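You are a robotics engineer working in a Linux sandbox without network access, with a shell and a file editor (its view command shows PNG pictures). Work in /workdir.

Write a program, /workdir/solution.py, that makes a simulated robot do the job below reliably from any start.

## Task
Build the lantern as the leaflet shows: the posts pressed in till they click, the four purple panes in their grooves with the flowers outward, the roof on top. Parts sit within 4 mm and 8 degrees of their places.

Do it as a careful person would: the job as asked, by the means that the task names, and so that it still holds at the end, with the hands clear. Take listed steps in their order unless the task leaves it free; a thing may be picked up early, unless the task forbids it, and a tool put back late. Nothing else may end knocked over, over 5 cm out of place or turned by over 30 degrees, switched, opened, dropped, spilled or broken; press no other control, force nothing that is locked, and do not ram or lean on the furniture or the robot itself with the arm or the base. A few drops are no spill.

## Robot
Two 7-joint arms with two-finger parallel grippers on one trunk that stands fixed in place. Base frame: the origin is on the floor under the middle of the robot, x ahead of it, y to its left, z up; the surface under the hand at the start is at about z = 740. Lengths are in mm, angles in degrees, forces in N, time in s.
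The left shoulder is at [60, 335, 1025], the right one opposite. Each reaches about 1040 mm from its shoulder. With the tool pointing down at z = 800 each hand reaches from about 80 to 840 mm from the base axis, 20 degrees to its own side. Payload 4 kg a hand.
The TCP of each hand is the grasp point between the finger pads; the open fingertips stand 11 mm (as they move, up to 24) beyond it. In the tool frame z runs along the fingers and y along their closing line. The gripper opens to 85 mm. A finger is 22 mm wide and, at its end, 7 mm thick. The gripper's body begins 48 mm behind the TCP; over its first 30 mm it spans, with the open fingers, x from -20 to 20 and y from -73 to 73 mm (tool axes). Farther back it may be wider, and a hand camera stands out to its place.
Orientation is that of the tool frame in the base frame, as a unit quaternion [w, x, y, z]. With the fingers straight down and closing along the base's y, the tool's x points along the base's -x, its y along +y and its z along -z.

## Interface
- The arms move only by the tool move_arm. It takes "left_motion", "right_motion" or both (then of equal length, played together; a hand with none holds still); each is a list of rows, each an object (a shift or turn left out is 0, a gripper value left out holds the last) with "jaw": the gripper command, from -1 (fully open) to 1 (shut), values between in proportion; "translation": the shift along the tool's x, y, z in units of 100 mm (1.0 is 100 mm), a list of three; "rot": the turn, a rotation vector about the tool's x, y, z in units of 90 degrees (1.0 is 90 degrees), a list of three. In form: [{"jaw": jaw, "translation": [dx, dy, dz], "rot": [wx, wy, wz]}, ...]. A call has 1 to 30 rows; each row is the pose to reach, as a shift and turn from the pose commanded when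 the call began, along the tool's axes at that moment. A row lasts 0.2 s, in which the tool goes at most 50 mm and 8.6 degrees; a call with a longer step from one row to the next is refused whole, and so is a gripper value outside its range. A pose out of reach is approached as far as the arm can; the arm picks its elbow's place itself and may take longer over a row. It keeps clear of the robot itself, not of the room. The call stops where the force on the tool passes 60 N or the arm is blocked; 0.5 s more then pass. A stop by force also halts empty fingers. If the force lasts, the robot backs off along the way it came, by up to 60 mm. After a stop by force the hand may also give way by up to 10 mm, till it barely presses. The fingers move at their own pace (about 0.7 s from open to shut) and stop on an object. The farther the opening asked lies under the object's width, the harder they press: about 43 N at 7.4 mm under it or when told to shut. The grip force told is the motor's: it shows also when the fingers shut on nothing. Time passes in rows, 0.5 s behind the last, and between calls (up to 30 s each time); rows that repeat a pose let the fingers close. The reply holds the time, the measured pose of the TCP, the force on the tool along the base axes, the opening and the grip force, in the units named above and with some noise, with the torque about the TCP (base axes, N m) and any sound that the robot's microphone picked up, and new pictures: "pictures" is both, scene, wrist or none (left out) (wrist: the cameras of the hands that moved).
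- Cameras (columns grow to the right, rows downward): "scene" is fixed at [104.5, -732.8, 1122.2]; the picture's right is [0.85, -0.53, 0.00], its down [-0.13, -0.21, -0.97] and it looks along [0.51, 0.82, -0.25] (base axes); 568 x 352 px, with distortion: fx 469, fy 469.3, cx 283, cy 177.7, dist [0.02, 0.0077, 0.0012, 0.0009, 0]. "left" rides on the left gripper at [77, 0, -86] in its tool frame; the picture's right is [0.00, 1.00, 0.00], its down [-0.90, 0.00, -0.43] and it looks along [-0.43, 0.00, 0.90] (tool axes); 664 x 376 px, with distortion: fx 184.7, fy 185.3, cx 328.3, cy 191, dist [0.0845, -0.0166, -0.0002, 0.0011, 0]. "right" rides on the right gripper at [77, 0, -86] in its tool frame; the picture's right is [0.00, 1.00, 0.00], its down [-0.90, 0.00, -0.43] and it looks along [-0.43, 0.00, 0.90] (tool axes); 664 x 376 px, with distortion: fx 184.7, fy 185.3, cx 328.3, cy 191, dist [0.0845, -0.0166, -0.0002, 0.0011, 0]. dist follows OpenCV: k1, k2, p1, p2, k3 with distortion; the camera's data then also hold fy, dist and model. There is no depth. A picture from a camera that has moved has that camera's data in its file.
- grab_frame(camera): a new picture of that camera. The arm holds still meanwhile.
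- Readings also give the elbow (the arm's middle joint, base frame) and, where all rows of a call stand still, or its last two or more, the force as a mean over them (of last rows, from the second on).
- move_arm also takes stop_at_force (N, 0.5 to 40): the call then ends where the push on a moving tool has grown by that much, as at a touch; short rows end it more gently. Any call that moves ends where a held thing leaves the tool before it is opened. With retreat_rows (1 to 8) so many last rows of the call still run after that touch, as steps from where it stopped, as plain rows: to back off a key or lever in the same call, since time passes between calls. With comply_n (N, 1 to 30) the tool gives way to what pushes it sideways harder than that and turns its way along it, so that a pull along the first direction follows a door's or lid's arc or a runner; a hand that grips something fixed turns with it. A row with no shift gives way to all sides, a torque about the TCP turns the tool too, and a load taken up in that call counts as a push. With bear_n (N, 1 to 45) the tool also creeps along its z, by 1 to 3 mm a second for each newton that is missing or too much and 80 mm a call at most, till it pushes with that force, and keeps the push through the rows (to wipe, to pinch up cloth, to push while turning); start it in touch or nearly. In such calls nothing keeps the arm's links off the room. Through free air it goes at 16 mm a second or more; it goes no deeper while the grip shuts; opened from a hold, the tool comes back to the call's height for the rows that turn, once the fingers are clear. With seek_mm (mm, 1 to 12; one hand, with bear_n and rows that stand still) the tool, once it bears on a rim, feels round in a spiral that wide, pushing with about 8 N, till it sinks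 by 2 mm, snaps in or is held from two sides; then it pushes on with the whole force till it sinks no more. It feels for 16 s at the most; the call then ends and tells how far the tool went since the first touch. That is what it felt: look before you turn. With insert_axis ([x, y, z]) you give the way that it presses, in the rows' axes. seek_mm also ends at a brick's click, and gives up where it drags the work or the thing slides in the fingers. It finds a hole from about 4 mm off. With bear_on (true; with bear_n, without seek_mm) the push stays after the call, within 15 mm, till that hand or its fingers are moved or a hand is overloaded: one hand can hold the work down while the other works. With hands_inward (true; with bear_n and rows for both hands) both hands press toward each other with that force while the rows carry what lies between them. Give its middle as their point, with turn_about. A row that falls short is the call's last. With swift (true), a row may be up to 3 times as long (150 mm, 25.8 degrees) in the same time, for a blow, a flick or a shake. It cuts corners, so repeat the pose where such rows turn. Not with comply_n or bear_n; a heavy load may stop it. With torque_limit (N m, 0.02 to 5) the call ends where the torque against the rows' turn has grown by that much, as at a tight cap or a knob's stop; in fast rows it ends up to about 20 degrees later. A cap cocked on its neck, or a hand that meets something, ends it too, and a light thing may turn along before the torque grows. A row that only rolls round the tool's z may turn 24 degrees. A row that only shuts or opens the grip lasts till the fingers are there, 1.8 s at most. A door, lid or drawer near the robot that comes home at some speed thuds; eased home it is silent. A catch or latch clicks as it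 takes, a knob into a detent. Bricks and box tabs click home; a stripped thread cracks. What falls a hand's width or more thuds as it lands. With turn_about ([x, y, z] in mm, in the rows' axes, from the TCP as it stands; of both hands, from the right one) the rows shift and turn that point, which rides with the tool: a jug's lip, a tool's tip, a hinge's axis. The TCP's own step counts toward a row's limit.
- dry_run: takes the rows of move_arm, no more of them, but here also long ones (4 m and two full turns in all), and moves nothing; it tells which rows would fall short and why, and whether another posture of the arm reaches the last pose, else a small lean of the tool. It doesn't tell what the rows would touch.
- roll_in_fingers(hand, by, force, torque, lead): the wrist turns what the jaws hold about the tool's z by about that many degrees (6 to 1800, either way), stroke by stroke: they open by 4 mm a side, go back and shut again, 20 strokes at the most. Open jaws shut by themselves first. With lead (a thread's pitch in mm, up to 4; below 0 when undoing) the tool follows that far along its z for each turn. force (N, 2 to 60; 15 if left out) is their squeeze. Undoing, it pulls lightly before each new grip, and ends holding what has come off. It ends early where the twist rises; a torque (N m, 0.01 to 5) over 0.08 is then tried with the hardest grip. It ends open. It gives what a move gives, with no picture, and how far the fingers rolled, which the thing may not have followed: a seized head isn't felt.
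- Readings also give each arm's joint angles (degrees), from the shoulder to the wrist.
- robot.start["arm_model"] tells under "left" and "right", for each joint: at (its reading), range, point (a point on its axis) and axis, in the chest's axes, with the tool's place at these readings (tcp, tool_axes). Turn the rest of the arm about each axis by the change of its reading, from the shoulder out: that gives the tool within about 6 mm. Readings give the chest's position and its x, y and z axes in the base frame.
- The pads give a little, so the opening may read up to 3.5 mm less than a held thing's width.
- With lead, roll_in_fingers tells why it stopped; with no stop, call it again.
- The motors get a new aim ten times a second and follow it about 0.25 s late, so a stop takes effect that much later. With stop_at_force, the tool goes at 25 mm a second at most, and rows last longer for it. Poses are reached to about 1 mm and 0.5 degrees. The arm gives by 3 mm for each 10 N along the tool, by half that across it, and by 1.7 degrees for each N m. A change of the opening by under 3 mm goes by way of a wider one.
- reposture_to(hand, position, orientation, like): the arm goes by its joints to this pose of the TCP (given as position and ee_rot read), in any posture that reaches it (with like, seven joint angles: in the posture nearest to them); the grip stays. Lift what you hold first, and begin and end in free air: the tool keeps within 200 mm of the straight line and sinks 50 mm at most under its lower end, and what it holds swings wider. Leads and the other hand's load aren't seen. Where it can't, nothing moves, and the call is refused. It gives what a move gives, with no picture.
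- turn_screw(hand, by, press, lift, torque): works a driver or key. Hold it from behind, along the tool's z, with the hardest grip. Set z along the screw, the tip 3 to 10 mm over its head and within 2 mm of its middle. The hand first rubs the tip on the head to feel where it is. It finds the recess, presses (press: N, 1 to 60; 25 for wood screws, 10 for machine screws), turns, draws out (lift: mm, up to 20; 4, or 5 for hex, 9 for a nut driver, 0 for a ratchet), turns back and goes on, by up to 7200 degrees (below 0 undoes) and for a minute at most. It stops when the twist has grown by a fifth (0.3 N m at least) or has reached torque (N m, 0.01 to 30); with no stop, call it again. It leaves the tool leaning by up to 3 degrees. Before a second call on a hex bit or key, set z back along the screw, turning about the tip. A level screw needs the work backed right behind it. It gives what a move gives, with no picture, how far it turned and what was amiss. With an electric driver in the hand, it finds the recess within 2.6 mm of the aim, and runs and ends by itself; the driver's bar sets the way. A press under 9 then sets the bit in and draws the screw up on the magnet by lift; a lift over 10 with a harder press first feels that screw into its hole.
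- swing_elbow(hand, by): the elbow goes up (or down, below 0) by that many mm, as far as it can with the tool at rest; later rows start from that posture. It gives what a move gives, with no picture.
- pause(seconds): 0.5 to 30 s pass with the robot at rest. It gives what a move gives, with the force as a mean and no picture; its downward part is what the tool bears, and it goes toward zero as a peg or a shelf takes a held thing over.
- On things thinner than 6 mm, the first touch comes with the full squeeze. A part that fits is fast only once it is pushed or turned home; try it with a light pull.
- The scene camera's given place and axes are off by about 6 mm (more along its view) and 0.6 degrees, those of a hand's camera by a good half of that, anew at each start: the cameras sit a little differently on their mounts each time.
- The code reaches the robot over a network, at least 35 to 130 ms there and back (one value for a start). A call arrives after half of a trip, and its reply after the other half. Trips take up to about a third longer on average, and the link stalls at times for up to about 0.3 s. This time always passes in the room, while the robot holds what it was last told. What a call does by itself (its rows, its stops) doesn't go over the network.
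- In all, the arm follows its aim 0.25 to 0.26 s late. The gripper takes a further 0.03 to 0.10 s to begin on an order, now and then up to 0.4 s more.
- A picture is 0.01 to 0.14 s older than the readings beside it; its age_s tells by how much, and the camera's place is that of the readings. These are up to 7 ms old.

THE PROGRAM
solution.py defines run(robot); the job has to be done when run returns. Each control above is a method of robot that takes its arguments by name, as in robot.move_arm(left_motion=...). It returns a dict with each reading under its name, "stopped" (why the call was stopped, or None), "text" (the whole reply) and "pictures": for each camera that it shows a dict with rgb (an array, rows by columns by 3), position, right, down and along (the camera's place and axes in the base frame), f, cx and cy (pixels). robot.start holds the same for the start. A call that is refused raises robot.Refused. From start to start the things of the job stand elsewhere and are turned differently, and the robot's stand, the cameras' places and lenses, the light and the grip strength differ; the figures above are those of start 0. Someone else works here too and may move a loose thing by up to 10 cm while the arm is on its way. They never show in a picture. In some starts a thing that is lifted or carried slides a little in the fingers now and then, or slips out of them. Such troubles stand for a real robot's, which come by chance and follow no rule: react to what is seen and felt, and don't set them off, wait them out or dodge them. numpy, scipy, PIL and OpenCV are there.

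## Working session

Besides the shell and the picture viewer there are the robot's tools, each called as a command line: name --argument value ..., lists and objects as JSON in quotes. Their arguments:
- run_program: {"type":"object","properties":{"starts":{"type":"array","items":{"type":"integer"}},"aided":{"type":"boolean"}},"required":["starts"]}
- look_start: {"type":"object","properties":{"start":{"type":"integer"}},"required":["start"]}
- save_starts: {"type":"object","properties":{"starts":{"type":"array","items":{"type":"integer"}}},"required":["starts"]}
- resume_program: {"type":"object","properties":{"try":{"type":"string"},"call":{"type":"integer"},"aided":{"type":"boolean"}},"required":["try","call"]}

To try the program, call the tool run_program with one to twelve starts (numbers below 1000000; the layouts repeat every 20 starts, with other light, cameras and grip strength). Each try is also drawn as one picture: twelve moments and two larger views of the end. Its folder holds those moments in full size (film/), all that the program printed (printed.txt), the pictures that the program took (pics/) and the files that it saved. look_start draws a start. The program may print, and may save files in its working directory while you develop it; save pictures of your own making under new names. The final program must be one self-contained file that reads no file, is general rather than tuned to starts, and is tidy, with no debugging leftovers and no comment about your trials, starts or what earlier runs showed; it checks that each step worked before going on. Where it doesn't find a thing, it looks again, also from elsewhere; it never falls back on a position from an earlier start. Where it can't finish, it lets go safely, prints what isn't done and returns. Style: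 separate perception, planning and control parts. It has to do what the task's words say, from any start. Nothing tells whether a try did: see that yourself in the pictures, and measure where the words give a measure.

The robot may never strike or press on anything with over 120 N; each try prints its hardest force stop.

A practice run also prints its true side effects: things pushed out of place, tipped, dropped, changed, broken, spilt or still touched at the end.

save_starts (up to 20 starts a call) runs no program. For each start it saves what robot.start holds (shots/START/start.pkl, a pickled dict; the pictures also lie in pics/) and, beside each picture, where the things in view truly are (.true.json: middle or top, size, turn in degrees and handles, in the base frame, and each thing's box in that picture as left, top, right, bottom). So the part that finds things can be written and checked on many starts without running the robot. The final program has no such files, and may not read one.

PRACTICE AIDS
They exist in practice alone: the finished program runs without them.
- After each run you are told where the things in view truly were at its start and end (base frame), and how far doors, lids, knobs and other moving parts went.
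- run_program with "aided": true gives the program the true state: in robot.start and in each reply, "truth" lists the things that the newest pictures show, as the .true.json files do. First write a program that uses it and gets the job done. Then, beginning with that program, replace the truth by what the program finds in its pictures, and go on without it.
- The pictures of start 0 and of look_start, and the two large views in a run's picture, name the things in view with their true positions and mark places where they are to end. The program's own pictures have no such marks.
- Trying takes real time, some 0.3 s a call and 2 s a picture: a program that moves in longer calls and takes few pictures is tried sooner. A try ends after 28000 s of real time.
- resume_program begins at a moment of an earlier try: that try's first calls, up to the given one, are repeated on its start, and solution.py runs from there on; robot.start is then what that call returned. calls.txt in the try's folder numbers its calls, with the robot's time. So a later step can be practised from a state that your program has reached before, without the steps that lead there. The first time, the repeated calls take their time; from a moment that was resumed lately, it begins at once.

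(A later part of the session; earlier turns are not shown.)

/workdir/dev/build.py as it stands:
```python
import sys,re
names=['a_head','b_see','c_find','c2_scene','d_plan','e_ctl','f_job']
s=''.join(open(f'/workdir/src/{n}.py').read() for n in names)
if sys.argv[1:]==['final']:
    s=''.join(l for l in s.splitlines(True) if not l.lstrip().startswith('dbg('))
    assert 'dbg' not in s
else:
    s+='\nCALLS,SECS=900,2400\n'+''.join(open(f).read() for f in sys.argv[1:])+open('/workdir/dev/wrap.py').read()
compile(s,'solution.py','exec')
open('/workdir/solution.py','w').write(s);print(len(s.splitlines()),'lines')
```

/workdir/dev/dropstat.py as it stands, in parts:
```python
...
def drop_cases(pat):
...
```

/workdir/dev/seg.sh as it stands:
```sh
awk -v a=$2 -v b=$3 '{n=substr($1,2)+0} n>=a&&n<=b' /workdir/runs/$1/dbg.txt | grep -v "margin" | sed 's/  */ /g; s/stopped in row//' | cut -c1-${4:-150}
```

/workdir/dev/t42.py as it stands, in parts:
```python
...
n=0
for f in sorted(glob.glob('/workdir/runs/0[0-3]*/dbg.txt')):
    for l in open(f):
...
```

```bash
cd /workdir/dev; cat > endv.py <<'EOF'
import sys,glob,os,cv2,numpy as np
ims=[]
for d in sorted(glob.glob('/workdir/runs/'+sys.argv[1])):
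    a=cv2.imread(sorted(glob.glob(d+'/film/*.png'))[-1]);h,w=a.shape[:2]
    a=cv2.resize(a[int(h*.15):int(h*.9),int(w*.22):int(w*.72)],(290,280),interpolation=cv2.INTER_AREA)
    b=cv2.imread(sorted(glob.glob(d+'/pics/*_right.png'))[-1])[0:280,130:530]
    im=np.hstack([a,b]);cv2.putText(im,d.split('start')[1],(4,20),0,.7,(0,0,255),2);ims.append(im)
ims+=[ims[0]*0]*(len(ims)%2)
cv2.imwrite('/tmp/end.png',np.vstack([np.hstack(ims[i:i+2]) for i in range(0,len(ims),2)]))
EOF
python3 endv.py '035_*'
```

```text
(no output)
```

View /tmp/end.png

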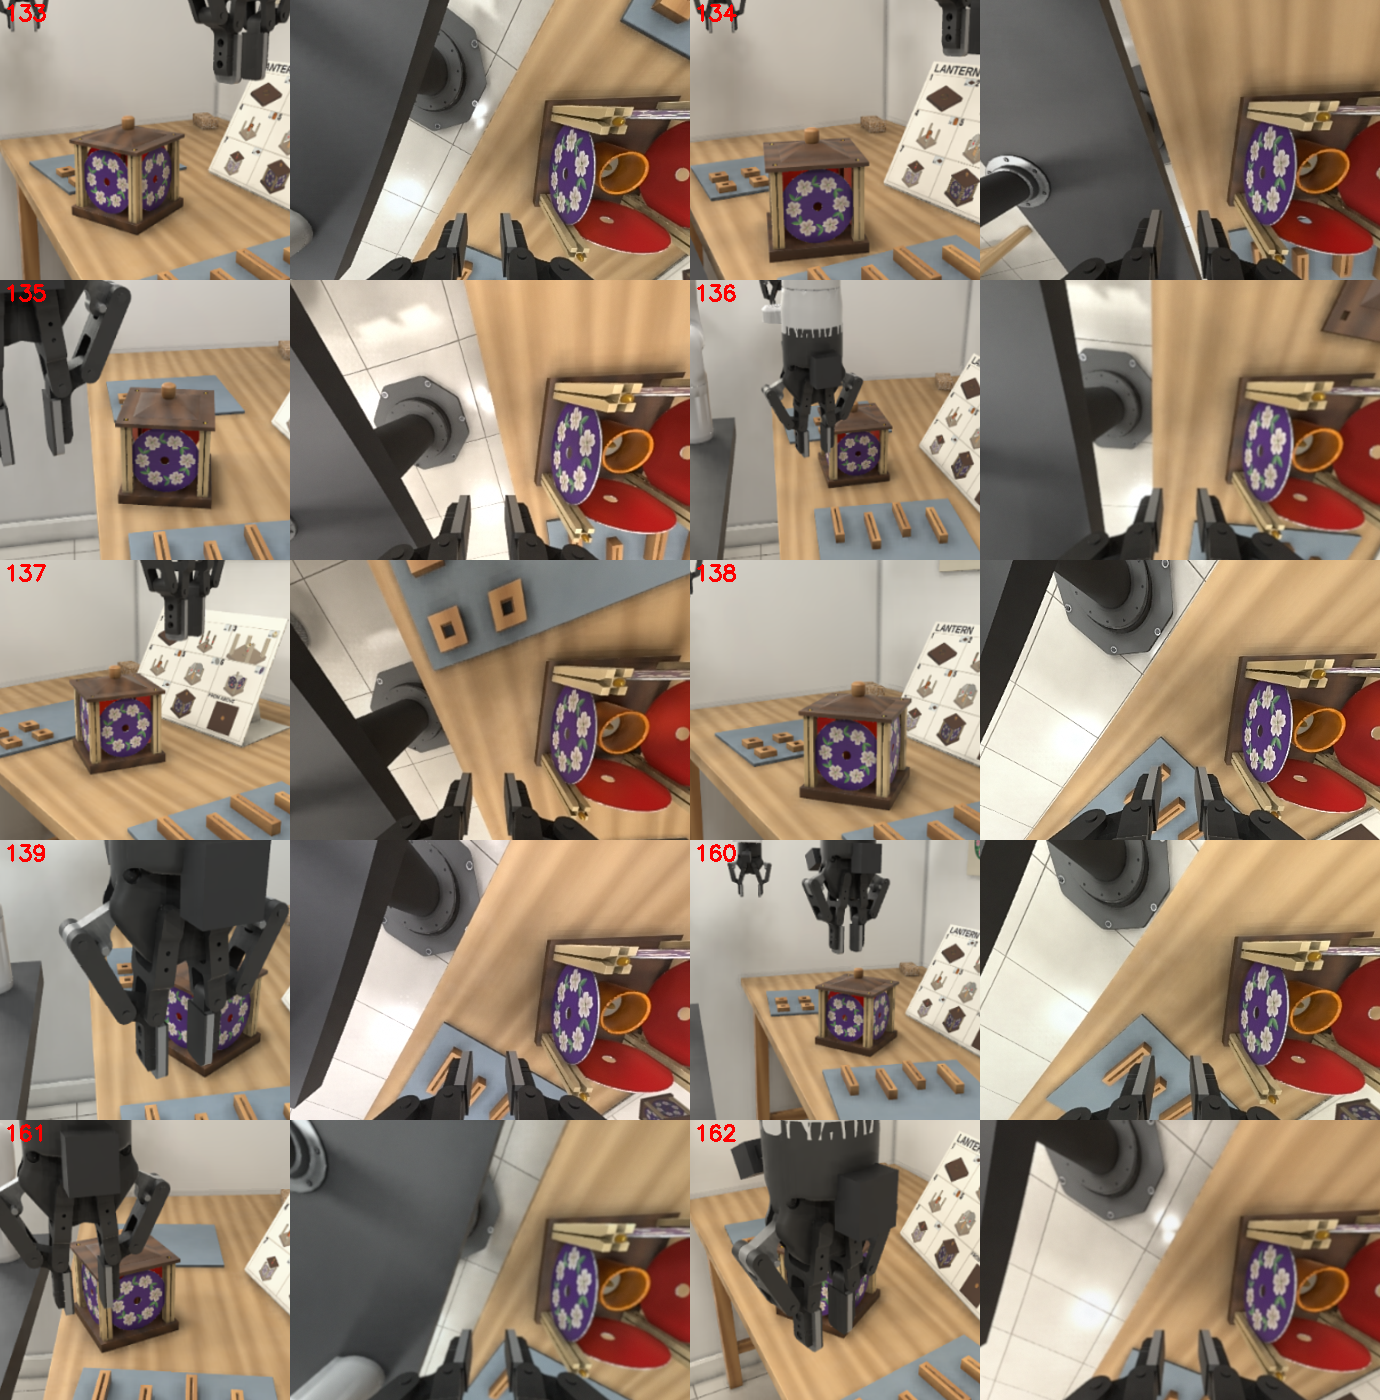

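```bash
cd /workdir/dev; grep -l "STATE" *.py | tr '\n' ' '; echo; cut -c1-200 xp2.py | head -20; grep -n "HOLDER" ../src/b_see.py; grep -h "stock\|calibrated" ../runs/034_start146/dbg.txt | cut -c1-220; sh seg.sh 034_start146 164 173 120; grep -n "DROP\|KINDS\|SEED" inj.py | cut -c1-200
```

```text
mkstate.py resume.py state.py 

def _build(self):
    s,steps=restore(self)
    self.search(steps[0],np.array(s['at']))
    self.install(steps[0])
Job.build=_build
299:HOLDERS = {POST.name: Shape("holder", None, [column(15, -POST_TOP_IN_HOLDER, -POST_BODY)]),
300:           PANE.name: Shape("holder", None, [((-36, -7, -PANE_MIDDLE_IN_HOLDER), (36, 7, -44))])}
[11 30] calibrated left ([425.2   7.1 758. ] y35.3 t0.0) [-2.2   0.01 -1.17  0.14 -0.15  0.5 ] [0.84 0.   0.5  0.41 0.91 0.93 0.99 0.96]
[11 30] stock post ([313.3 263.7 884.9] y1.1 t0.0) ([313.9 338.7 885. ] y0.9 t0.1) ([388.5 263.1 884.9] y0.6 t0.1) ([389.  338.2 884.8] y0.2 t0.0)
[11 30] stock candle ([461.2 488.  747.3] y0.1 t5.0)
[11 30] stock shade ([373.  554.  741.5] y-0.0 t0.8)
[11 30] stock roof ([524.8 239.  748.5] y24.4 t0.3)
[21 66] calibrated right ([424.9   6.6 758. ] y35.4 t0.0) [ 3.02  1.92  2.61  0.35 -0.17 -0.25] [1.   0.   0.   0.96 0.74 0.9  0.93 0.85]
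[21 66] stock pane ([ 352.7 -230.7  812.3] y88.9 t0.3) ([ 421.1 -262.1  811.3] y89.2 t0.9) ([ 492. -233.  811.] y89.2 t0.3) ([ 562.3 -264.5  811. ] y89.1 t0.5)
[164 448] track ([425.2 6.3 758. ] y35.6 t0.0) 0.89 409
[165 451] track ([425. 5.7 758. ] y35.5 t0.0) 0.84 406
[167 459] >>  6 (right hand): TOUCH
[167 459] felt True [-0.64 0.47 5.66] [-0.5 -0.1 0. ]
[170 464] track ([424.7 6.2 758. ] y35.6 t0.0) 0.89 311
[170 464] inspect pane ([ 1.3 -0.1 -0.6] y-0.3 t0.2) 0.92 90
[173 474] confirm pane ([ 356.3 -253.9 770.4] y4.9 t89.8) 1.0 0.0
2:SEED=0;KINDS=('post','small','pane','roof')
19:        r=_INJ['rng']=np.random.default_rng(int(PX[0].start['left_position'][0]*10)+SEED*1000);_INJ['k']=0
20:        _INJ['at']=[k for k,name in ((r.integers(0,4),'post'),(r.integers(4,6),'small'),(r.integers(6,10),'pane'),(10,'roof')) if name in KINDS]
```

```bash
cd /workdir/dev; cat > t43.py <<'EOF'
from dropstat import *
for name,m,shape,pos,k,tot,vs,T,new,txt in drop_cases('018_*'):
    if shape=='pane': print(name[4:],m,[(t['centre'],t['tilt']) for t in new])
EOF
timeout 300 python3 t43.py | cut -c1-110; cut -c1-260 mkstate.py
```

```text
start0 135 [([448.0, -81.0, 750.0], 9), ([542.0, -297.0, 754.0], 0)]
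start0 145 [([531.0, -160.0, 760.0], 169), ([577.0, -249.0, 812.0], 87)]
start0 155 [([526.0, -161.0, 761.0], 168), ([236.0, -133.0, 29.0], 151), ([640.0, -284.0, 812.0], 87)]
start0 165 [([443.0, -83.0, 750.0], 9), ([497.0, -154.0, 752.0], 177), ([647.0, -166.0, 747.0], 7)]
start1 133 [([472.0, -109.0, 745.0], 176), ([435.0, -286.0, 754.0], 0)]
start1 146 [([481.0, -101.0, 745.0], 176), ([290.0, -19.0, 24.0], 156)]
start1 158 [([359.0, 39.0, 819.0], 0)]
start1 168 [([177.0, -279.0, 1.0], 0)]
start3 141 [([443.0, -7.0, 753.0], 12), ([612.0, -202.0, 754.0], 0)]
start3 151 [([602.0, -2.0, 752.0], 11)]
start3 161 [([438.0, -11.0, 752.0], 11), ([425.0, -52.0, 749.0], 8)]
start3 172 [([464.0, 117.0, 818.0], 89)]
start4 140 [([541.0, -125.0, 798.0], 104), ([595.0, -335.0, 754.0], 0)]
start4 150 [([543.0, -149.0, 789.0], 126), ([537.0, -170.0, 787.0], 140)]
start4 160 [([542.0, -342.0, 769.0], 180)]
start4 171 [([543.0, -173.0, 787.0], 141), ([426.0, -229.0, 746.0], 174)]
start5 116 [([559.0, -196.0, 754.0], 5), ([606.0, -367.0, 754.0], 0)]
start5 126 [([562.0, -210.0, 746.0], 5), ([560.0, -169.0, 756.0], 7)]
start5 136 [([563.0, -167.0, 757.0], 173)]
start5 146 [([544.0, -228.0, 756.0], 176)]
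start6 132 [([478.0, -123.0, 754.0], 5), ([467.0, -286.0, 754.0], 0)]
start6 143 [([428.0, -155.0, 754.0], 5), ([496.0, -234.0, 812.0], 87)]
start6 155 [([337.0, 141.0, 741.0], 0), ([568.0, -265.0, 812.0], 87)]
start6 170 [([428.0, -174.0, 765.0], 174), ([472.0, -286.0, 754.0], 0)]
start7 123 [([415.0, -66.0, 746.0], 5), ([530.0, -229.0, 754.0], 0)]
start7 133 [([335.0, 205.0, 753.0], 168)]
start7 143 [([481.0, -22.0, 799.0], 81)]
start7 153 [([421.0, 83.0, 798.0], 44)]
start8 175 [([532.0, -138.0, 778.0], 141), ([519.0, -247.0, 812.0], 93), ([592.0, -208.0, 812.0], 87), ([568.0
start8 186 [([524.0, -151.0, 760.0], 164), ([512.0, -154.0, 760.0], 16), ([662.0, -229.0, 812.0], 87)]
start8 197 [([573.0, -12.0, 819.0], 180)]
start8 211 [([495.0, -15.0, 818.0], 90)]
start9 122 [([296.0, -195.0, 758.0], 17), ([414.0, -184.0, 812.0], 87), ([458.0, -198.0, 754.0], 0)]
start9 132 [([441.0, 81.0, 1.0], 180), ([482.0, -142.0, 812.0], 87), ([555.0, -163.0, 812.0], 87)]
start9 143 [([505.0, -27.0, 754.0], 175), ([463.0, -197.0, 754.0], 0)]
start9 160 [([274.0, 19.0, 741.0], 180)]
start10 132 [([469.0, -134.0, 741.0], 180), ([617.0, -331.0, 754.0], 0)]
start10 142 [([550.0, -161.0, 746.0], 176)]
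start10 152 [([828.0, 495.0, 749.0], 172)]
start10 163 [([554.0, -152.0, 745.0], 176), ([570.0, -148.0, 746.0], 176), ([617.0, -331.0, 754.0], 0)]
start11 134 [([597.0, -74.0, 750.0], 9), ([602.0, -268.0, 754.0], 0)]
start11 144 [([599.0, -76.0, 750.0], 9), ([590.0, -71.0, 752.0], 9)]
start11 154 [([497.0, 99.0, 818.0], 89)]
start11 165 [([604.0, -76.0, 741.0], 0), ([608.0, -77.0, 742.0], 0), ([530.0, -90.0, 789.0], 126)]
"""Embeds the job's state at each LOOKED call of the given runs, for resumed tries."""
from dropstat import *
S={}
def pp(s):
    m=re.match(r'\(\[(.*?)\] y(.*?) t',s);return [*map(float,m.group(1).split()),float(m.group(2))]
for pat in sys.argv[1:]:
  for name,m,shape,pos,k,tot,vs,T,new,txt in drop_cases(pat):
    log,V,_=job_run(name);cams={v.side:v.camera for v in V.values()}
    lines=[l for l in txt.splitlines() if l.startswith('[') and int(l[1:].split()[0])<=m]
    base=pp([l for l in lines if ' track ' in l][-1].split('track ')[1])
    stock={l.split()[3]:[pp(x) for x in re.findall(r'\(\[.*?\) ?',l)] for l in lines if '] stock' in l}
    drops=[l.split()[3] for l in lines if 'DROP' in l]
    S[log[m][2]['time'],round(log[m][2]['left_position'][0])]=dict(name=f'{name}:{m}',err={k:c.error.tolist() for k,c in cams.items()},tone={k:np.round(c.table_tone,3).tolist() for k,c in cams.items()},base=base,stock=stock,drops=drops,at=pos.tolist(),side=vs[
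open('state.py','w').write('\nSTATE='+repr(S)+'\n');print(len(S))
```

```bash
cd /workdir/dev; sed -i "2s/.*/SEED=1;KINDS=('post','small','pane','roof')/" inj.py; python3 build.py inj.py
```

```text
2083 lines
```

run_program --starts '[212,213,214,215,216,217,218,219]' --aided true

```text
start 212: the program ran to its end; ended at 819 s after 295 calls; force stops 0; side effects: none; picture: runs/036_start212/film.png
truly, at the start (base frame, mm): lantern base middle [426.0, -14.0, 751.0], turned -144.0 degrees; battery candle middle [267.0, 529.0, 760.0], turned 47.0 degrees; amber shade middle [243.0, 40.0, 770.0], turned -53.0 degrees; purple pane middle [285.0, -250.0, 812.0], turned -90.0 degrees; purple pane middle [355.0, -280.0, 812.0], turned -90.0 degrees; purple pane middle [425.0, -250.0, 812.0], turned -90.0 degrees; purple pane middle [495.0, -281.0, 812.0], turned -90.0 degrees; lantern roof middle [513.0, 345.0, 771.0], turned 41.0 degrees; grooved post middle [270.0, 290.0, 821.0], turned -90.0 degrees; grooved post middle [270.0, 215.0, 821.0], turned -90.0 degrees; grooved post middle [345.0, 290.0, 821.0], turned -90.0 degrees; grooved post middle [345.0, 215.0, 821.0], turned -90.0 degrees; pane board middle [401.0, -303.0, 754.0], turned -90.0 degrees; post board middle [390.0, 310.0, 750.0], turned -90.0 degrees; lantern leaflet middle [696.0, -134.0, 873.0], turned -83.0 degrees
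truly, at the end (base frame, mm): lantern base middle [425.0, -16.0, 751.0], turned -144.0 degrees; purple pane middle [477.0, 23.0, 818.0], turned -54.0 degrees; purple pane middle [462.0, -68.0, 818.0], turned 36.0 degrees; purple pane middle [388.0, 37.0, 818.0], turned -144.0 degrees; purple pane middle [373.0, -53.0, 818.0], turned -54.0 degrees; lantern roof middle [425.0, -17.0, 905.0], turned -54.0 degrees; grooved post middle [515.0, -30.0, 818.0], turned -144.0 degrees; grooved post middle [411.0, -106.0, 818.0], turned 126.0 degrees; grooved post middle [335.0, -2.0, 818.0], turned -143.0 degrees; post board middle [390.0, 310.0, 750.0], turned -90.0 degrees; pane board middle [401.0, -303.0, 754.0], turned -90.0 degrees
Trouble with a post: the post left the fingers.
Trouble with a shade: the shade left the fingers.
Trouble with a pane: the pane left the fingers.
Trouble with a roof: the roof left the fingers.
The lantern is built.

start 213: the program ran to its end; ended at 390 s after 129 calls; force stops 0; side effects: none; picture: runs/036_start213/film.png
truly, at the start (base frame, mm): lantern base middle [446.0, 46.0, 751.0], turned -150.0 degrees; battery candle middle [375.0, 432.0, 768.0], turned 140.0 degrees; amber shade middle [445.0, 370.0, 778.0], turned 22.0 degrees; purple pane middle [385.0, -285.0, 812.0], turned -87.0 degrees; purple pane middle [457.0, -311.0, 812.0], turned -87.0 degrees; purple pane middle [525.0, -277.0, 812.0], turned -87.0 degrees; purple pane middle [597.0, -303.0, 812.0], turned -87.0 degrees; lantern roof middle [641.0, 356.0, 771.0], turned -89.0 degrees; grooved post middle [384.0, 292.0, 821.0], turned -82.0 degrees; grooved post middle [395.0, 218.0, 821.0], turned -82.0 degrees; grooved post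 middle [459.0, 302.0, 821.0], turned -82.0 degrees; grooved post middle [469.0, 228.0, 821.0], turned -82.0 degrees; post board middle [500.0, 328.0, 750.0], turned -82.0 degrees; pane board middle [503.0, -331.0, 754.0], turned -87.0 degrees; lantern leaflet middle [825.0, -23.0, 873.0], turned -86.0 degrees
truly, at the end (base frame, mm): lantern base middle [446.0, 45.0, 751.0], turned -150.0 degrees; battery candle middle [375.0, 432.0, 768.0], turned 140.0 degrees; amber shade middle [445.0, 370.0, 778.0], turned 22.0 degrees; purple pane middle [385.0, -285.0, 812.0], turned -87.0 degrees; purple pane middle [457.0, -311.0, 812.0], turned -87.0 degrees; purple pane middle [525.0, -277.0, 812.0], turned -87.0 degrees; purple pane middle [597.0, -303.0, 812.0], turned -87.0 degrees; lantern roof middle [641.0, 356.0, 771.0], turned -89.0 degrees; grooved post middle [534.0, 22.0, 818.0], turned -149.0 degrees; grooved post middle [423.0, -43.0, 818.0], turned -150.0 degrees; grooved post middle [469.0, 134.0, 818.0], turned -149.0 degrees; grooved post middle [357.0, -11.0, 749.0], turned -153.0 degrees; post board middle [500.0, 328.0, 750.0], turned -82.0 degrees; pane board middle [503.0, -331.0, 754.0], turned -87.0 degrees
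Trouble with a post: the post left the fingers.
Trouble with a post: the right hand touched something.
Trouble with a post: the right hand touched something.
Trouble with a post: the right hand touched something.
Trouble with a post: the right hand touched something.
Trouble with a post: the right hand touched something.
Trouble with a post: the right hand touched something.
Trouble with a post: the right hand touched something.
FAILED the right hand touched something
Stopped: the right hand touched something.
Not done; not yet in the lantern: post, candle, shade, pane, pane, pane, pane, roof.

start 214: the program ran to its end; ended at 1040 s after 349 calls; force stops 0; side effects: none; picture: runs/036_start214/film.png
truly, at the start (base frame, mm): lantern base middle [359.0, -71.0, 751.0], turned -15.0 degrees; battery candle middle [244.0, 497.0, 760.0], turned -6.0 degrees; amber shade middle [258.0, 103.0, 770.0], turned 22.0 degrees; purple pane middle [292.0, -267.0, 812.0], turned -91.0 degrees; purple pane middle [362.0, -298.0, 812.0], turned -91.0 degrees; purple pane middle [432.0, -270.0, 812.0], turned -91.0 degrees; purple pane middle [502.0, -302.0, 812.0], turned -91.0 degrees; lantern roof middle [463.0, 419.0, 771.0], turned -174.0 degrees; grooved post middle [270.0, 290.0, 821.0], turned -90.0 degrees; grooved post middle [270.0, 215.0, 821.0], turned -90.0 degrees; grooved post middle [345.0, 290.0, 821.0], turned -90.0 degrees; grooved post middle [345.0, 215.0, 821.0], turned -90.0 degrees; pane board middle [406.0, -322.0, 754.0], turned -91.0 degrees; lantern leaflet middle [727.0, -93.0, 873.0], turned -81.0 degrees; post board middle [390.0, 310.0, 750.0], turned -90.0 degrees
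truly, at the end (base frame, mm): lantern base middle [359.0, -72.0, 751.0], turned -16.0 degrees; amber shade middle [359.0, -72.0, 788.0], turned 66.0 degrees; purple pane middle [421.0, -91.0, 818.0], turned 74.0 degrees; purple pane middle [377.0, -10.0, 818.0], turned 164.0 degrees; purple pane middle [341.0, -135.0, 818.0], turned -16.0 degrees; lantern roof middle [358.0, -73.0, 905.0], turned -16.0 degrees; grooved post middle [439.0, -28.0, 818.0], turned -106.0 degrees; grooved post middle [404.0, -152.0, 818.0], turned -15.0 degrees; grooved post middle [314.0, 7.0, 818.0], turned -16.0 degrees; grooved post middle [280.0, -117.0, 818.0], turned 74.0 degrees; pane board middle [406.0, -322.0, 754.0], turned -91.0 degrees; post board middle [390.0, 310.0, 750.0], turned -90.0 degrees
Trouble with a post: the post left the fingers.
Trouble with a post: the post left the fingers.
Trouble with a post: the post left the fingers.
Trouble with a candle: the candle left the fingers.
Trouble with a pane: the pane left the fingers.
Trouble with a roof: the roof left the fingers.
Trouble with a roof: the roof left the fingers.
The lantern is built.

start 215: the program ran to its end; ended at 2144 s after 626 calls; force stops 0; side effects: lantern post0 on the floor; lantern post1 on the floor; lantern post2 on the floor; lantern post3 on the floor; lantern candle on the floor; lantern shade on the floor; picture: runs/036_start215/film.png
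truly, at the start (base frame, mm): lantern base middle [520.0, 9.0, 751.0], turned 75.0 degrees; battery candle middle [543.0, 547.0, 765.0], turned -110.0 degrees; amber shade middle [619.0, 560.0, 774.0], turned -43.0 degrees; purple pane middle [472.0, -216.0, 812.0], turned -92.0 degrees; purple pane middle [541.0, -249.0, 812.0], turned -92.0 degrees; purple pane middle [612.0, -222.0, 812.0], turned -92.0 degrees; purple pane middle [681.0, -254.0, 812.0], turned -92.0 degrees; lantern roof middle [684.0, 390.0, 771.0], turned -76.0 degrees; grooved post middle [480.0, 386.0, 821.0], turned -90.0 degrees; grooved post middle [481.0, 311.0, 821.0], turned -90.0 degrees; grooved post middle [555.0, 386.0, 821.0], turned -90.0 degrees; grooved post middle [556.0, 311.0, 821.0], turned -90.0 degrees; post board middle [600.0, 406.0, 750.0], turned -90.0 degrees; pane board middle [585.0, -273.0, 754.0], turned -92.0 degrees
truly, at the end (base frame, mm): lantern base middle [259.0, -471.0, 138.0], turned -17.0 degrees; battery candle middle [418.0, -463.0, 20.0], turned 39.0 degrees; purple pane middle [611.0, -221.0, 812.0], turned -92.0 degrees; purple pane middle [342.0, -472.0, 1044.0], turned -75.0 degrees; lantern roof middle [684.0, 390.0, 771.0], turned -76.0 degrees; post board middle [600.0, 406.0, 750.0], turned -90.0 degrees
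Trouble with a post: the post left the fingers.
Trouble with a shade: the shade left the fingers.
Trouble with a pane: the pane left the fingers.
Trouble with a pane: the lantern was not found again.
Trouble with a pane: the lantern was not found again.
Trouble with a pane: the lantern was not found again.
Trouble with a pane: the lantern was not found again.
Trouble with a pane: the lantern was not found again.
Trouble with a pane: the lantern was not found again.
Trouble with a pane: the lantern was not found again.
FAILED the lantern was not found again
Trouble with a pane: the pane is not where it was.
Trouble with a pane: the lantern was not found again.
Trouble with a pane: the lantern was not found again.
Trouble with a pane: the lantern was not found again.
Trouble with a pane: the lantern was not found again.
Trouble with a pane: the lantern was not found again.
Trouble with a pane: the lantern was not found again.
Trouble with a pane: the lantern was not found again.
FAILED the lantern was not found again
Trouble with a pane: the lantern was not found again.
BUDGET

start 216: the program ran to its end; ended at 1125 s after 363 calls; force stops 0; side effects: none; picture: runs/036_start216/film.png
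truly, at the start (base frame, mm): lantern base middle [490.0, 64.0, 751.0], turned -177.0 degrees; battery candle middle [616.0, 421.0, 768.0], turned 21.0 degrees; amber shade middle [418.0, 526.0, 775.0], turned 56.0 degrees; purple pane middle [411.0, -192.0, 812.0], turned -92.0 degrees; purple pane middle [480.0, -224.0, 812.0], turned -92.0 degrees; purple pane middle [551.0, -197.0, 812.0], turned -92.0 degrees; purple pane middle [620.0, -229.0, 812.0], turned -92.0 degrees; lantern roof middle [579.0, 257.0, 771.0], turned -97.0 degrees; grooved post middle [362.0, 352.0, 821.0], turned -85.0 degrees; grooved post middle [369.0, 277.0, 821.0], turned -85.0 degrees; grooved post middle [437.0, 359.0, 821.0], turned -85.0 degrees; grooved post middle [444.0, 284.0, 821.0], turned -85.0 degrees; pane board middle [525.0, -248.0, 754.0], turned -92.0 degrees; post board middle [479.0, 383.0, 750.0], turned -85.0 degrees; lantern leaflet middle [822.0, -39.0, 873.0], turned -84.0 degrees
truly, at the end (base frame, mm): lantern base middle [489.0, 57.0, 751.0], turned -175.0 degrees; battery candle middle [490.0, 58.0, 778.0], turned 25.0 degrees; amber shade middle [490.0, 58.0, 788.0], turned 147.0 degrees; purple pane middle [496.0, -7.0, 818.0], turned -175.0 degrees; purple pane middle [553.0, 61.0, 818.0], turned 95.0 degrees; purple pane middle [485.0, 121.0, 818.0], turned -175.0 degrees; purple pane middle [425.0, 53.0, 818.0], turned -85.0 degrees; lantern roof middle [449.0, 204.0, 810.0], turned -174.0 degrees; grooved post middle [559.0, -2.0, 818.0], turned -85.0 degrees; grooved post middle [548.0, 127.0, 818.0], turned -86.0 degrees; grooved post middle [431.0, -13.0, 818.0], turned -176.0 degrees; grooved post middle [420.0, 116.0, 818.0], turned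 -175.0 degrees; post board middle [480.0, 388.0, 750.0], turned -84.0 degrees
Trouble with a post: the post left the fingers.
Trouble with a shade: the shade left the fingers.
Trouble with a pane: the pane left the fingers.
Trouble with a pane: the fingers missed the pane.
Trouble with a roof: the roof left the fingers.
Trouble with a roof: a roof was not found.
FAILED a roof was not found
Not done; not yet in the lantern: roof.

start 217: the program ran to its end; ended at 1130 s after 335 calls; force stops 0; side effects: lantern candle on the floor; picture: runs/036_start217/film.png
truly, at the start (base frame, mm): lantern base middle [563.0, -118.0, 751.0], turned 74.0 degrees; battery candle middle [406.0, -3.0, 760.0], turned 87.0 degrees; amber shade middle [509.0, 382.0, 778.0], turned 174.0 degrees; purple pane middle [437.0, -356.0, 812.0], turned -99.0 degrees; purple pane middle [501.0, -397.0, 812.0], turned -99.0 degrees; purple pane middle [575.0, -379.0, 812.0], turned -99.0 degrees; purple pane middle [639.0, -421.0, 812.0], turned -99.0 degrees; lantern roof middle [648.0, 306.0, 771.0], turned 74.0 degrees; grooved post middle [401.0, 237.0, 821.0], turned -91.0 degrees; grooved post middle [400.0, 162.0, 821.0], turned -91.0 degrees; grooved post middle [476.0, 236.0, 821.0], turned -91.0 degrees; grooved post middle [475.0, 161.0, 821.0], turned -91.0 degrees; pane board middle [542.0, -427.0, 754.0], turned -99.0 degrees; post board middle [521.0, 256.0, 750.0], turned -91.0 degrees; lantern leaflet middle [882.0, 55.0, 873.0], turned -87.0 degrees
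truly, at the end (base frame, mm): lantern base middle [564.0, -10.0, 751.0], turned 71.0 degrees; amber shade middle [563.0, -10.0, 788.0], turned 155.0 degrees; purple pane middle [585.0, 50.0, 818.0], turned 161.0 degrees; purple pane middle [543.0, -72.0, 818.0], turned -19.0 degrees; lantern roof middle [563.0, -11.0, 905.0], turned 161.0 degrees; grooved post middle [646.0, 30.0, 818.0], turned -18.0 degrees; grooved post middle [604.0, -92.0, 818.0], turned -108.0 degrees; grooved post middle [523.0, 72.0, 818.0], turned -109.0 degrees; grooved post middle [482.0, -51.0, 818.0], turned -108.0 degrees; pane board middle [542.0, -427.0, 754.0], turned -99.0 degrees; post board middle [521.0, 256.0, 750.0], turned -91.0 degrees
Trouble with a post: the post left the fingers.
Trouble with a post: the right arm fell short of its goal.
Trouble with a candle: the candle left the fingers.
Trouble with a candle: a candle was not found.
FAILED a candle was not found
Trouble with a pane: the pane left the fingers.
Trouble with a roof: the roof left the fingers.
Not done; not yet in the lantern: candle.

start 218: the program ran to its end; ended at 779 s after 272 calls; force stops 0; side effects: none; picture: runs/036_start218/film.png
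truly, at the start (base frame, mm): lantern base middle [538.0, 13.0, 751.0], turned -51.0 degrees; battery candle middle [384.0, 57.0, 760.0], turned -93.0 degrees; amber shade middle [551.0, 375.0, 778.0], turned 178.0 degrees; purple pane middle [446.0, -219.0, 812.0], turned -97.0 degrees; purple pane middle [512.0, -257.0, 812.0], turned -97.0 degrees; purple pane middle [585.0, -235.0, 812.0], turned -97.0 degrees; purple pane middle [651.0, -273.0, 812.0], turned -97.0 degrees; lantern roof middle [687.0, 371.0, 771.0], turned -179.0 degrees; grooved post middle [450.0, 314.0, 821.0], turned -90.0 degrees; grooved post middle [450.0, 239.0, 821.0], turned -90.0 degrees; grooved post middle [525.0, 314.0, 821.0], turned -90.0 degrees; grooved post middle [525.0, 239.0, 821.0], turned -90.0 degrees; post board middle [570.0, 335.0, 750.0], turned -90.0 degrees; pane board middle [555.0, -284.0, 754.0], turned -97.0 degrees; lantern leaflet middle [893.0, 65.0, 873.0], turned -92.0 degrees
truly, at the end (base frame, mm): lantern base middle [538.0, 12.0, 751.0], turned -50.0 degrees; purple pane middle [588.0, 52.0, 818.0], turned -51.0 degrees; purple pane middle [579.0, -39.0, 818.0], turned 40.0 degrees; purple pane middle [498.0, 62.0, 818.0], turned -141.0 degrees; purple pane middle [488.0, -28.0, 818.0], turned -50.0 degrees; lantern roof middle [539.0, 12.0, 905.0], turned 129.0 degrees; grooved post middle [629.0, 3.0, 818.0], turned -140.0 degrees; grooved post middle [530.0, -79.0, 818.0], turned 130.0 degrees; grooved post middle [448.0, 21.0, 818.0], turned -140.0 degrees; post board middle [570.0, 335.0, 750.0], turned -90.0 degrees; pane board middle [555.0, -284.0, 754.0], turned -97.0 degrees
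Trouble with a post: the post left the fingers.
Trouble with a candle: the candle left the fingers.
Trouble with a pane: the pane left the fingers.
Trouble with a roof: the roof left the fingers.
The lantern is built.

start 219: the program ran to its end; ended at 828 s after 297 calls; force stops 0; side effects: none; picture: runs/036_start219/film.png
truly, at the start (base frame, mm): lantern base middle [498.0, 32.0, 751.0], turned -147.0 degrees; battery candle middle [308.0, 337.0, 760.0], turned 111.0 degrees; amber shade middle [472.0, 495.0, 778.0], turned 111.0 degrees; purple pane middle [366.0, -209.0, 812.0], turned -90.0 degrees; purple pane middle [436.0, -239.0, 812.0], turned -90.0 degrees; purple pane middle [506.0, -209.0, 812.0], turned -90.0 degrees; purple pane middle [576.0, -239.0, 812.0], turned -90.0 degrees; lantern roof middle [595.0, 345.0, 771.0], turned 103.0 degrees; grooved post middle [376.0, 351.0, 821.0], turned -90.0 degrees; grooved post middle [376.0, 276.0, 821.0], turned -90.0 degrees; grooved post middle [451.0, 350.0, 821.0], turned -90.0 degrees; grooved post middle [451.0, 275.0, 821.0], turned -90.0 degrees; pane board middle [481.0, -262.0, 754.0], turned -90.0 degrees; post board middle [496.0, 370.0, 750.0], turned -90.0 degrees; lantern leaflet middle [798.0, -60.0, 873.0], turned -92.0 degrees
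truly, at the end (base frame, mm): lantern base middle [497.0, 31.0, 751.0], turned -147.0 degrees; purple pane middle [552.0, 65.0, 818.0], turned 123.0 degrees; purple pane middle [532.0, -23.0, 818.0], turned -147.0 degrees; purple pane middle [462.0, 86.0, 818.0], turned -147.0 degrees; purple pane middle [442.0, -3.0, 818.0], turned -57.0 degrees; lantern roof middle [497.0, 32.0, 905.0], turned 33.0 degrees; grooved post middle [478.0, -58.0, 818.0], turned -147.0 degrees; grooved post middle [586.0, 12.0, 818.0], turned -147.0 degrees; grooved post middle [407.0, 50.0, 818.0], turned -147.0 degrees; post board middle [496.0, 370.0, 750.0], turned -90.0 degrees; pane board middle [480.0, -262.0, 754.0], turned -90.0 degrees
Trouble with a post: the post left the fingers.
Trouble with a shade: the shade left the fingers.
Trouble with a pane: the pane left the fingers.
Trouble with a roof: the roof left the fingers.
The lantern is built.
```

```bash
cd /workdir/dev; cp final_v4.py ../solution.py; echo == 215; grep -v "margin\|track\|held" ../runs/036_start215/dbg.txt | awk '/DROP pane/{f=1} f' | sed 's/  */ /g; s/stopped in row//' | cut -c1-140 | head -16; echo == 213; grep -v "margin\|track\|held" ../runs/036_start213/dbg.txt | awk '/DROP post/{f=1} f' | sed 's/  */ /g; s/stopped in row//' | cut -c1-140 | head -22
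```

```text
== 215
== 213
```

View /workdir/runs/036_start215/film.png

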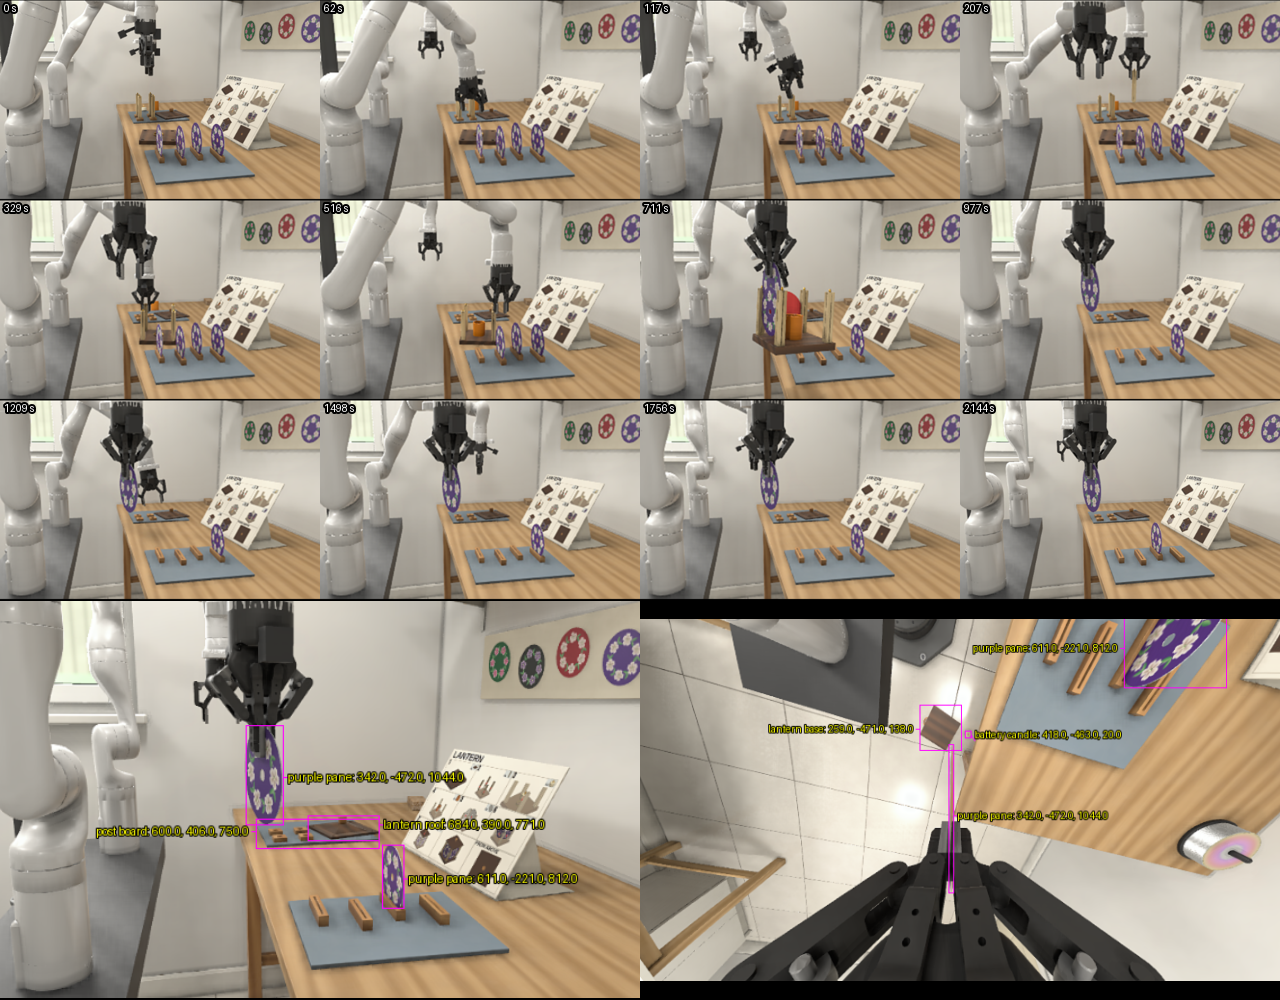

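```bash
cd /workdir; cmp solution.py dev/final_v4.py && echo same; cd dev; grep -n "TROUBLE\|DROP\|stray" ../runs/036_start215/dbg.txt | head -40; cat seg.sh
```

```text
same
15:[30 104] TROUBLE post the post left the fingers
16:[37 125] stray post ([ 672.9 -134.   750.3] y-19.0 t98.4)
94:[135 400] TROUBLE shade the shade left the fingers
96:[140 413] stray shade ([524.    9.1 757.7] y89.7 t3.3)
126:[185 533] TROUBLE pane the pane left the fingers
128:[192 552] stray pane ([ 655.3 -267.3  811.6] y152.2 t0.4)
139:[230 687] TROUBLE pane the lantern was not found again
143:[255 783] TROUBLE pane the lantern was not found again
146:[281 880] TROUBLE pane the lantern was not found again
149:[306 975] TROUBLE pane the lantern was not found again
152:[331 1070] TROUBLE pane the lantern was not found again
155:[356 1165] TROUBLE pane the lantern was not found again
158:[381 1260] TROUBLE pane the lantern was not found again
163:[391 1295] TROUBLE pane the pane is not where it was
165:[395 1309] stray pane ([ 611.5 -221.1  810.2] y-91.9 t0.4)
170:[423 1412] TROUBLE pane the lantern was not found again
173:[448 1505] TROUBLE pane the lantern was not found again
176:[473 1596] TROUBLE pane the lantern was not found again
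179:[498 1688] TROUBLE pane the lantern was not found again
182:[523 1780] TROUBLE pane the lantern was not found again
185:[549 1874] TROUBLE pane the lantern was not found again
188:[574 1966] TROUBLE pane the lantern was not found again
195:[612 2094] TROUBLE pane the lantern was not found again
awk -v a=$2 -v b=$3 '{n=substr($1,2)+0} n>=a&&n<=b' /workdir/runs/$1/dbg.txt | grep -v "margin" | sed 's/  */ /g; s/stopped in row//' | cut -c1-${4:-150}
```

```bash
cd /workdir/dev; wc -l src/*; cat src/f_job.py
```

```text
wc: 'src/*': No such file or directory
cat: src/f_job.py: No such file or directory
```

```bash
cd /workdir; ls . src dev | head -120; cd dev; sh seg.sh 036_start215 170 232 200
```

```text
.:
dev
mont.py
pics
runs
shots
solution.py
src
src_v1
src_v2
src_v3
src_v4
start0
v

dev:
ba0.py
ba_left.pkl
ba_right.pkl
build.py
cal_007_start0.pkl
cal_007_start4.pkl
drops.py
dropstat.py
dset.py
e1.py
e10.py
e11.py
e12.py
e13.py
e2.py
e3.py
e4.py
e5.py
e6.py
e7.py
e8.py
e9.py
ed.py
endv.py
fallen.py
final_v1.py
final_v2.py
final_v3.py
final_v4.py
held.pkl
heldset.py
inj.py
job1.py
job2.py
job3.py
job4.py
job5.py
job6.py
job7.py
layouts.py
lib0.py
lib1.py
lint.py
m2.py
meas.py
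mkstate.py
moved.py
off.py
pics.py
plot.py
pv.py
resume.py
seg.sh
slip.py
state.py
sumr.py
t1.py
t10.py
t11.py
t12.py
t13.py
t14.py
t15.py
t16.py
t17.py
t18.py
t19.py
t2.py
t20.py
t21.py
t22.py
t23.py
t24.py
t25.py
t26.py
t3.py
t30.py
t31.py
t32.py
t33.py
t4.py
t40.py
t41.py
t42.py
t43.py
t5.py
t6.py
t7.py
t8.py
t9.py
tl.py
wrap.py
xp1.py
xp2.py
xr.py

src:
a_head.py
b_see.py
c2_scene.py
c_find.py
d_plan.py
e_ctl.py
f_job.py
[174 504] >>  13 (right hand): TOUCH
[174 504] felt True [ 1.38 -1.01 -1.69] [-0.9 0.4 -0.1]
[177 508] track ([522. 8.2 758. ] y74.8 t0.0) 0.85 427
[177 508] inspect pane ([ 1.2 0.2 -0.6] y-0.2 t0.2) 0.81 88
[177 508] DONE pane
[178 515] confirm pane ([ 540.9 -249.8 810.8] y87.8 t0.1) 0.9 0.0
[182 524] grip ([ 541.4 -249.7 854.4] y87.7 t179.8) [0.07 0.46 1.38] 1.3 [-0.35 0.28 0.17]
[184 530] track ([521.3 8.2 758. ] y74.4 t0.0) 0.89 495
[185 533] >> heard: thud 
[185 533] INJECT pane ([538.3 70.3 988.5] y-15.2 t179.7)
[185 533] TROUBLE pane the pane left the fingers
[192 552] track ([522. 7.9 758. ] y74.7 t0.0) 0.86 1768
[192 552] stray pane ([ 655.3 -267.3 811.6] y152.2 t0.4)
[195 568] confirm pane ([ 611.4 -221.7 811.9] y88.2 t0.0) 0.86 0.0
[199 576] grip ([ 611.9 -221.5 856.8] y88.1 t179.9) [0.19 0.49 0.12] 1.0 [0.51 0.02 0.04]
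[201 583] track ([521.1 7.6 758. ] y74.4 t0.0) 0.87 492
[202 586] >>  11 (right hand): TOUCH
[203 587] track ([521.4 7.8 758. ] y74.8 t0.0) 0.89 492
[204 590] track ([521.4 7.5 758. ] y74.8 t0.0) 0.92 485
[207 598] >>  28 (right hand): TOUCH
[207 598] felt True [ 0.38 -0.14 37.92] [-0.1 -0.3 0.8]
[209 602] track ([523. 7.4 758. ] y77.6 t0.0) 0.32 525
[230 687] TROUBLE pane the lantern was not found again
```

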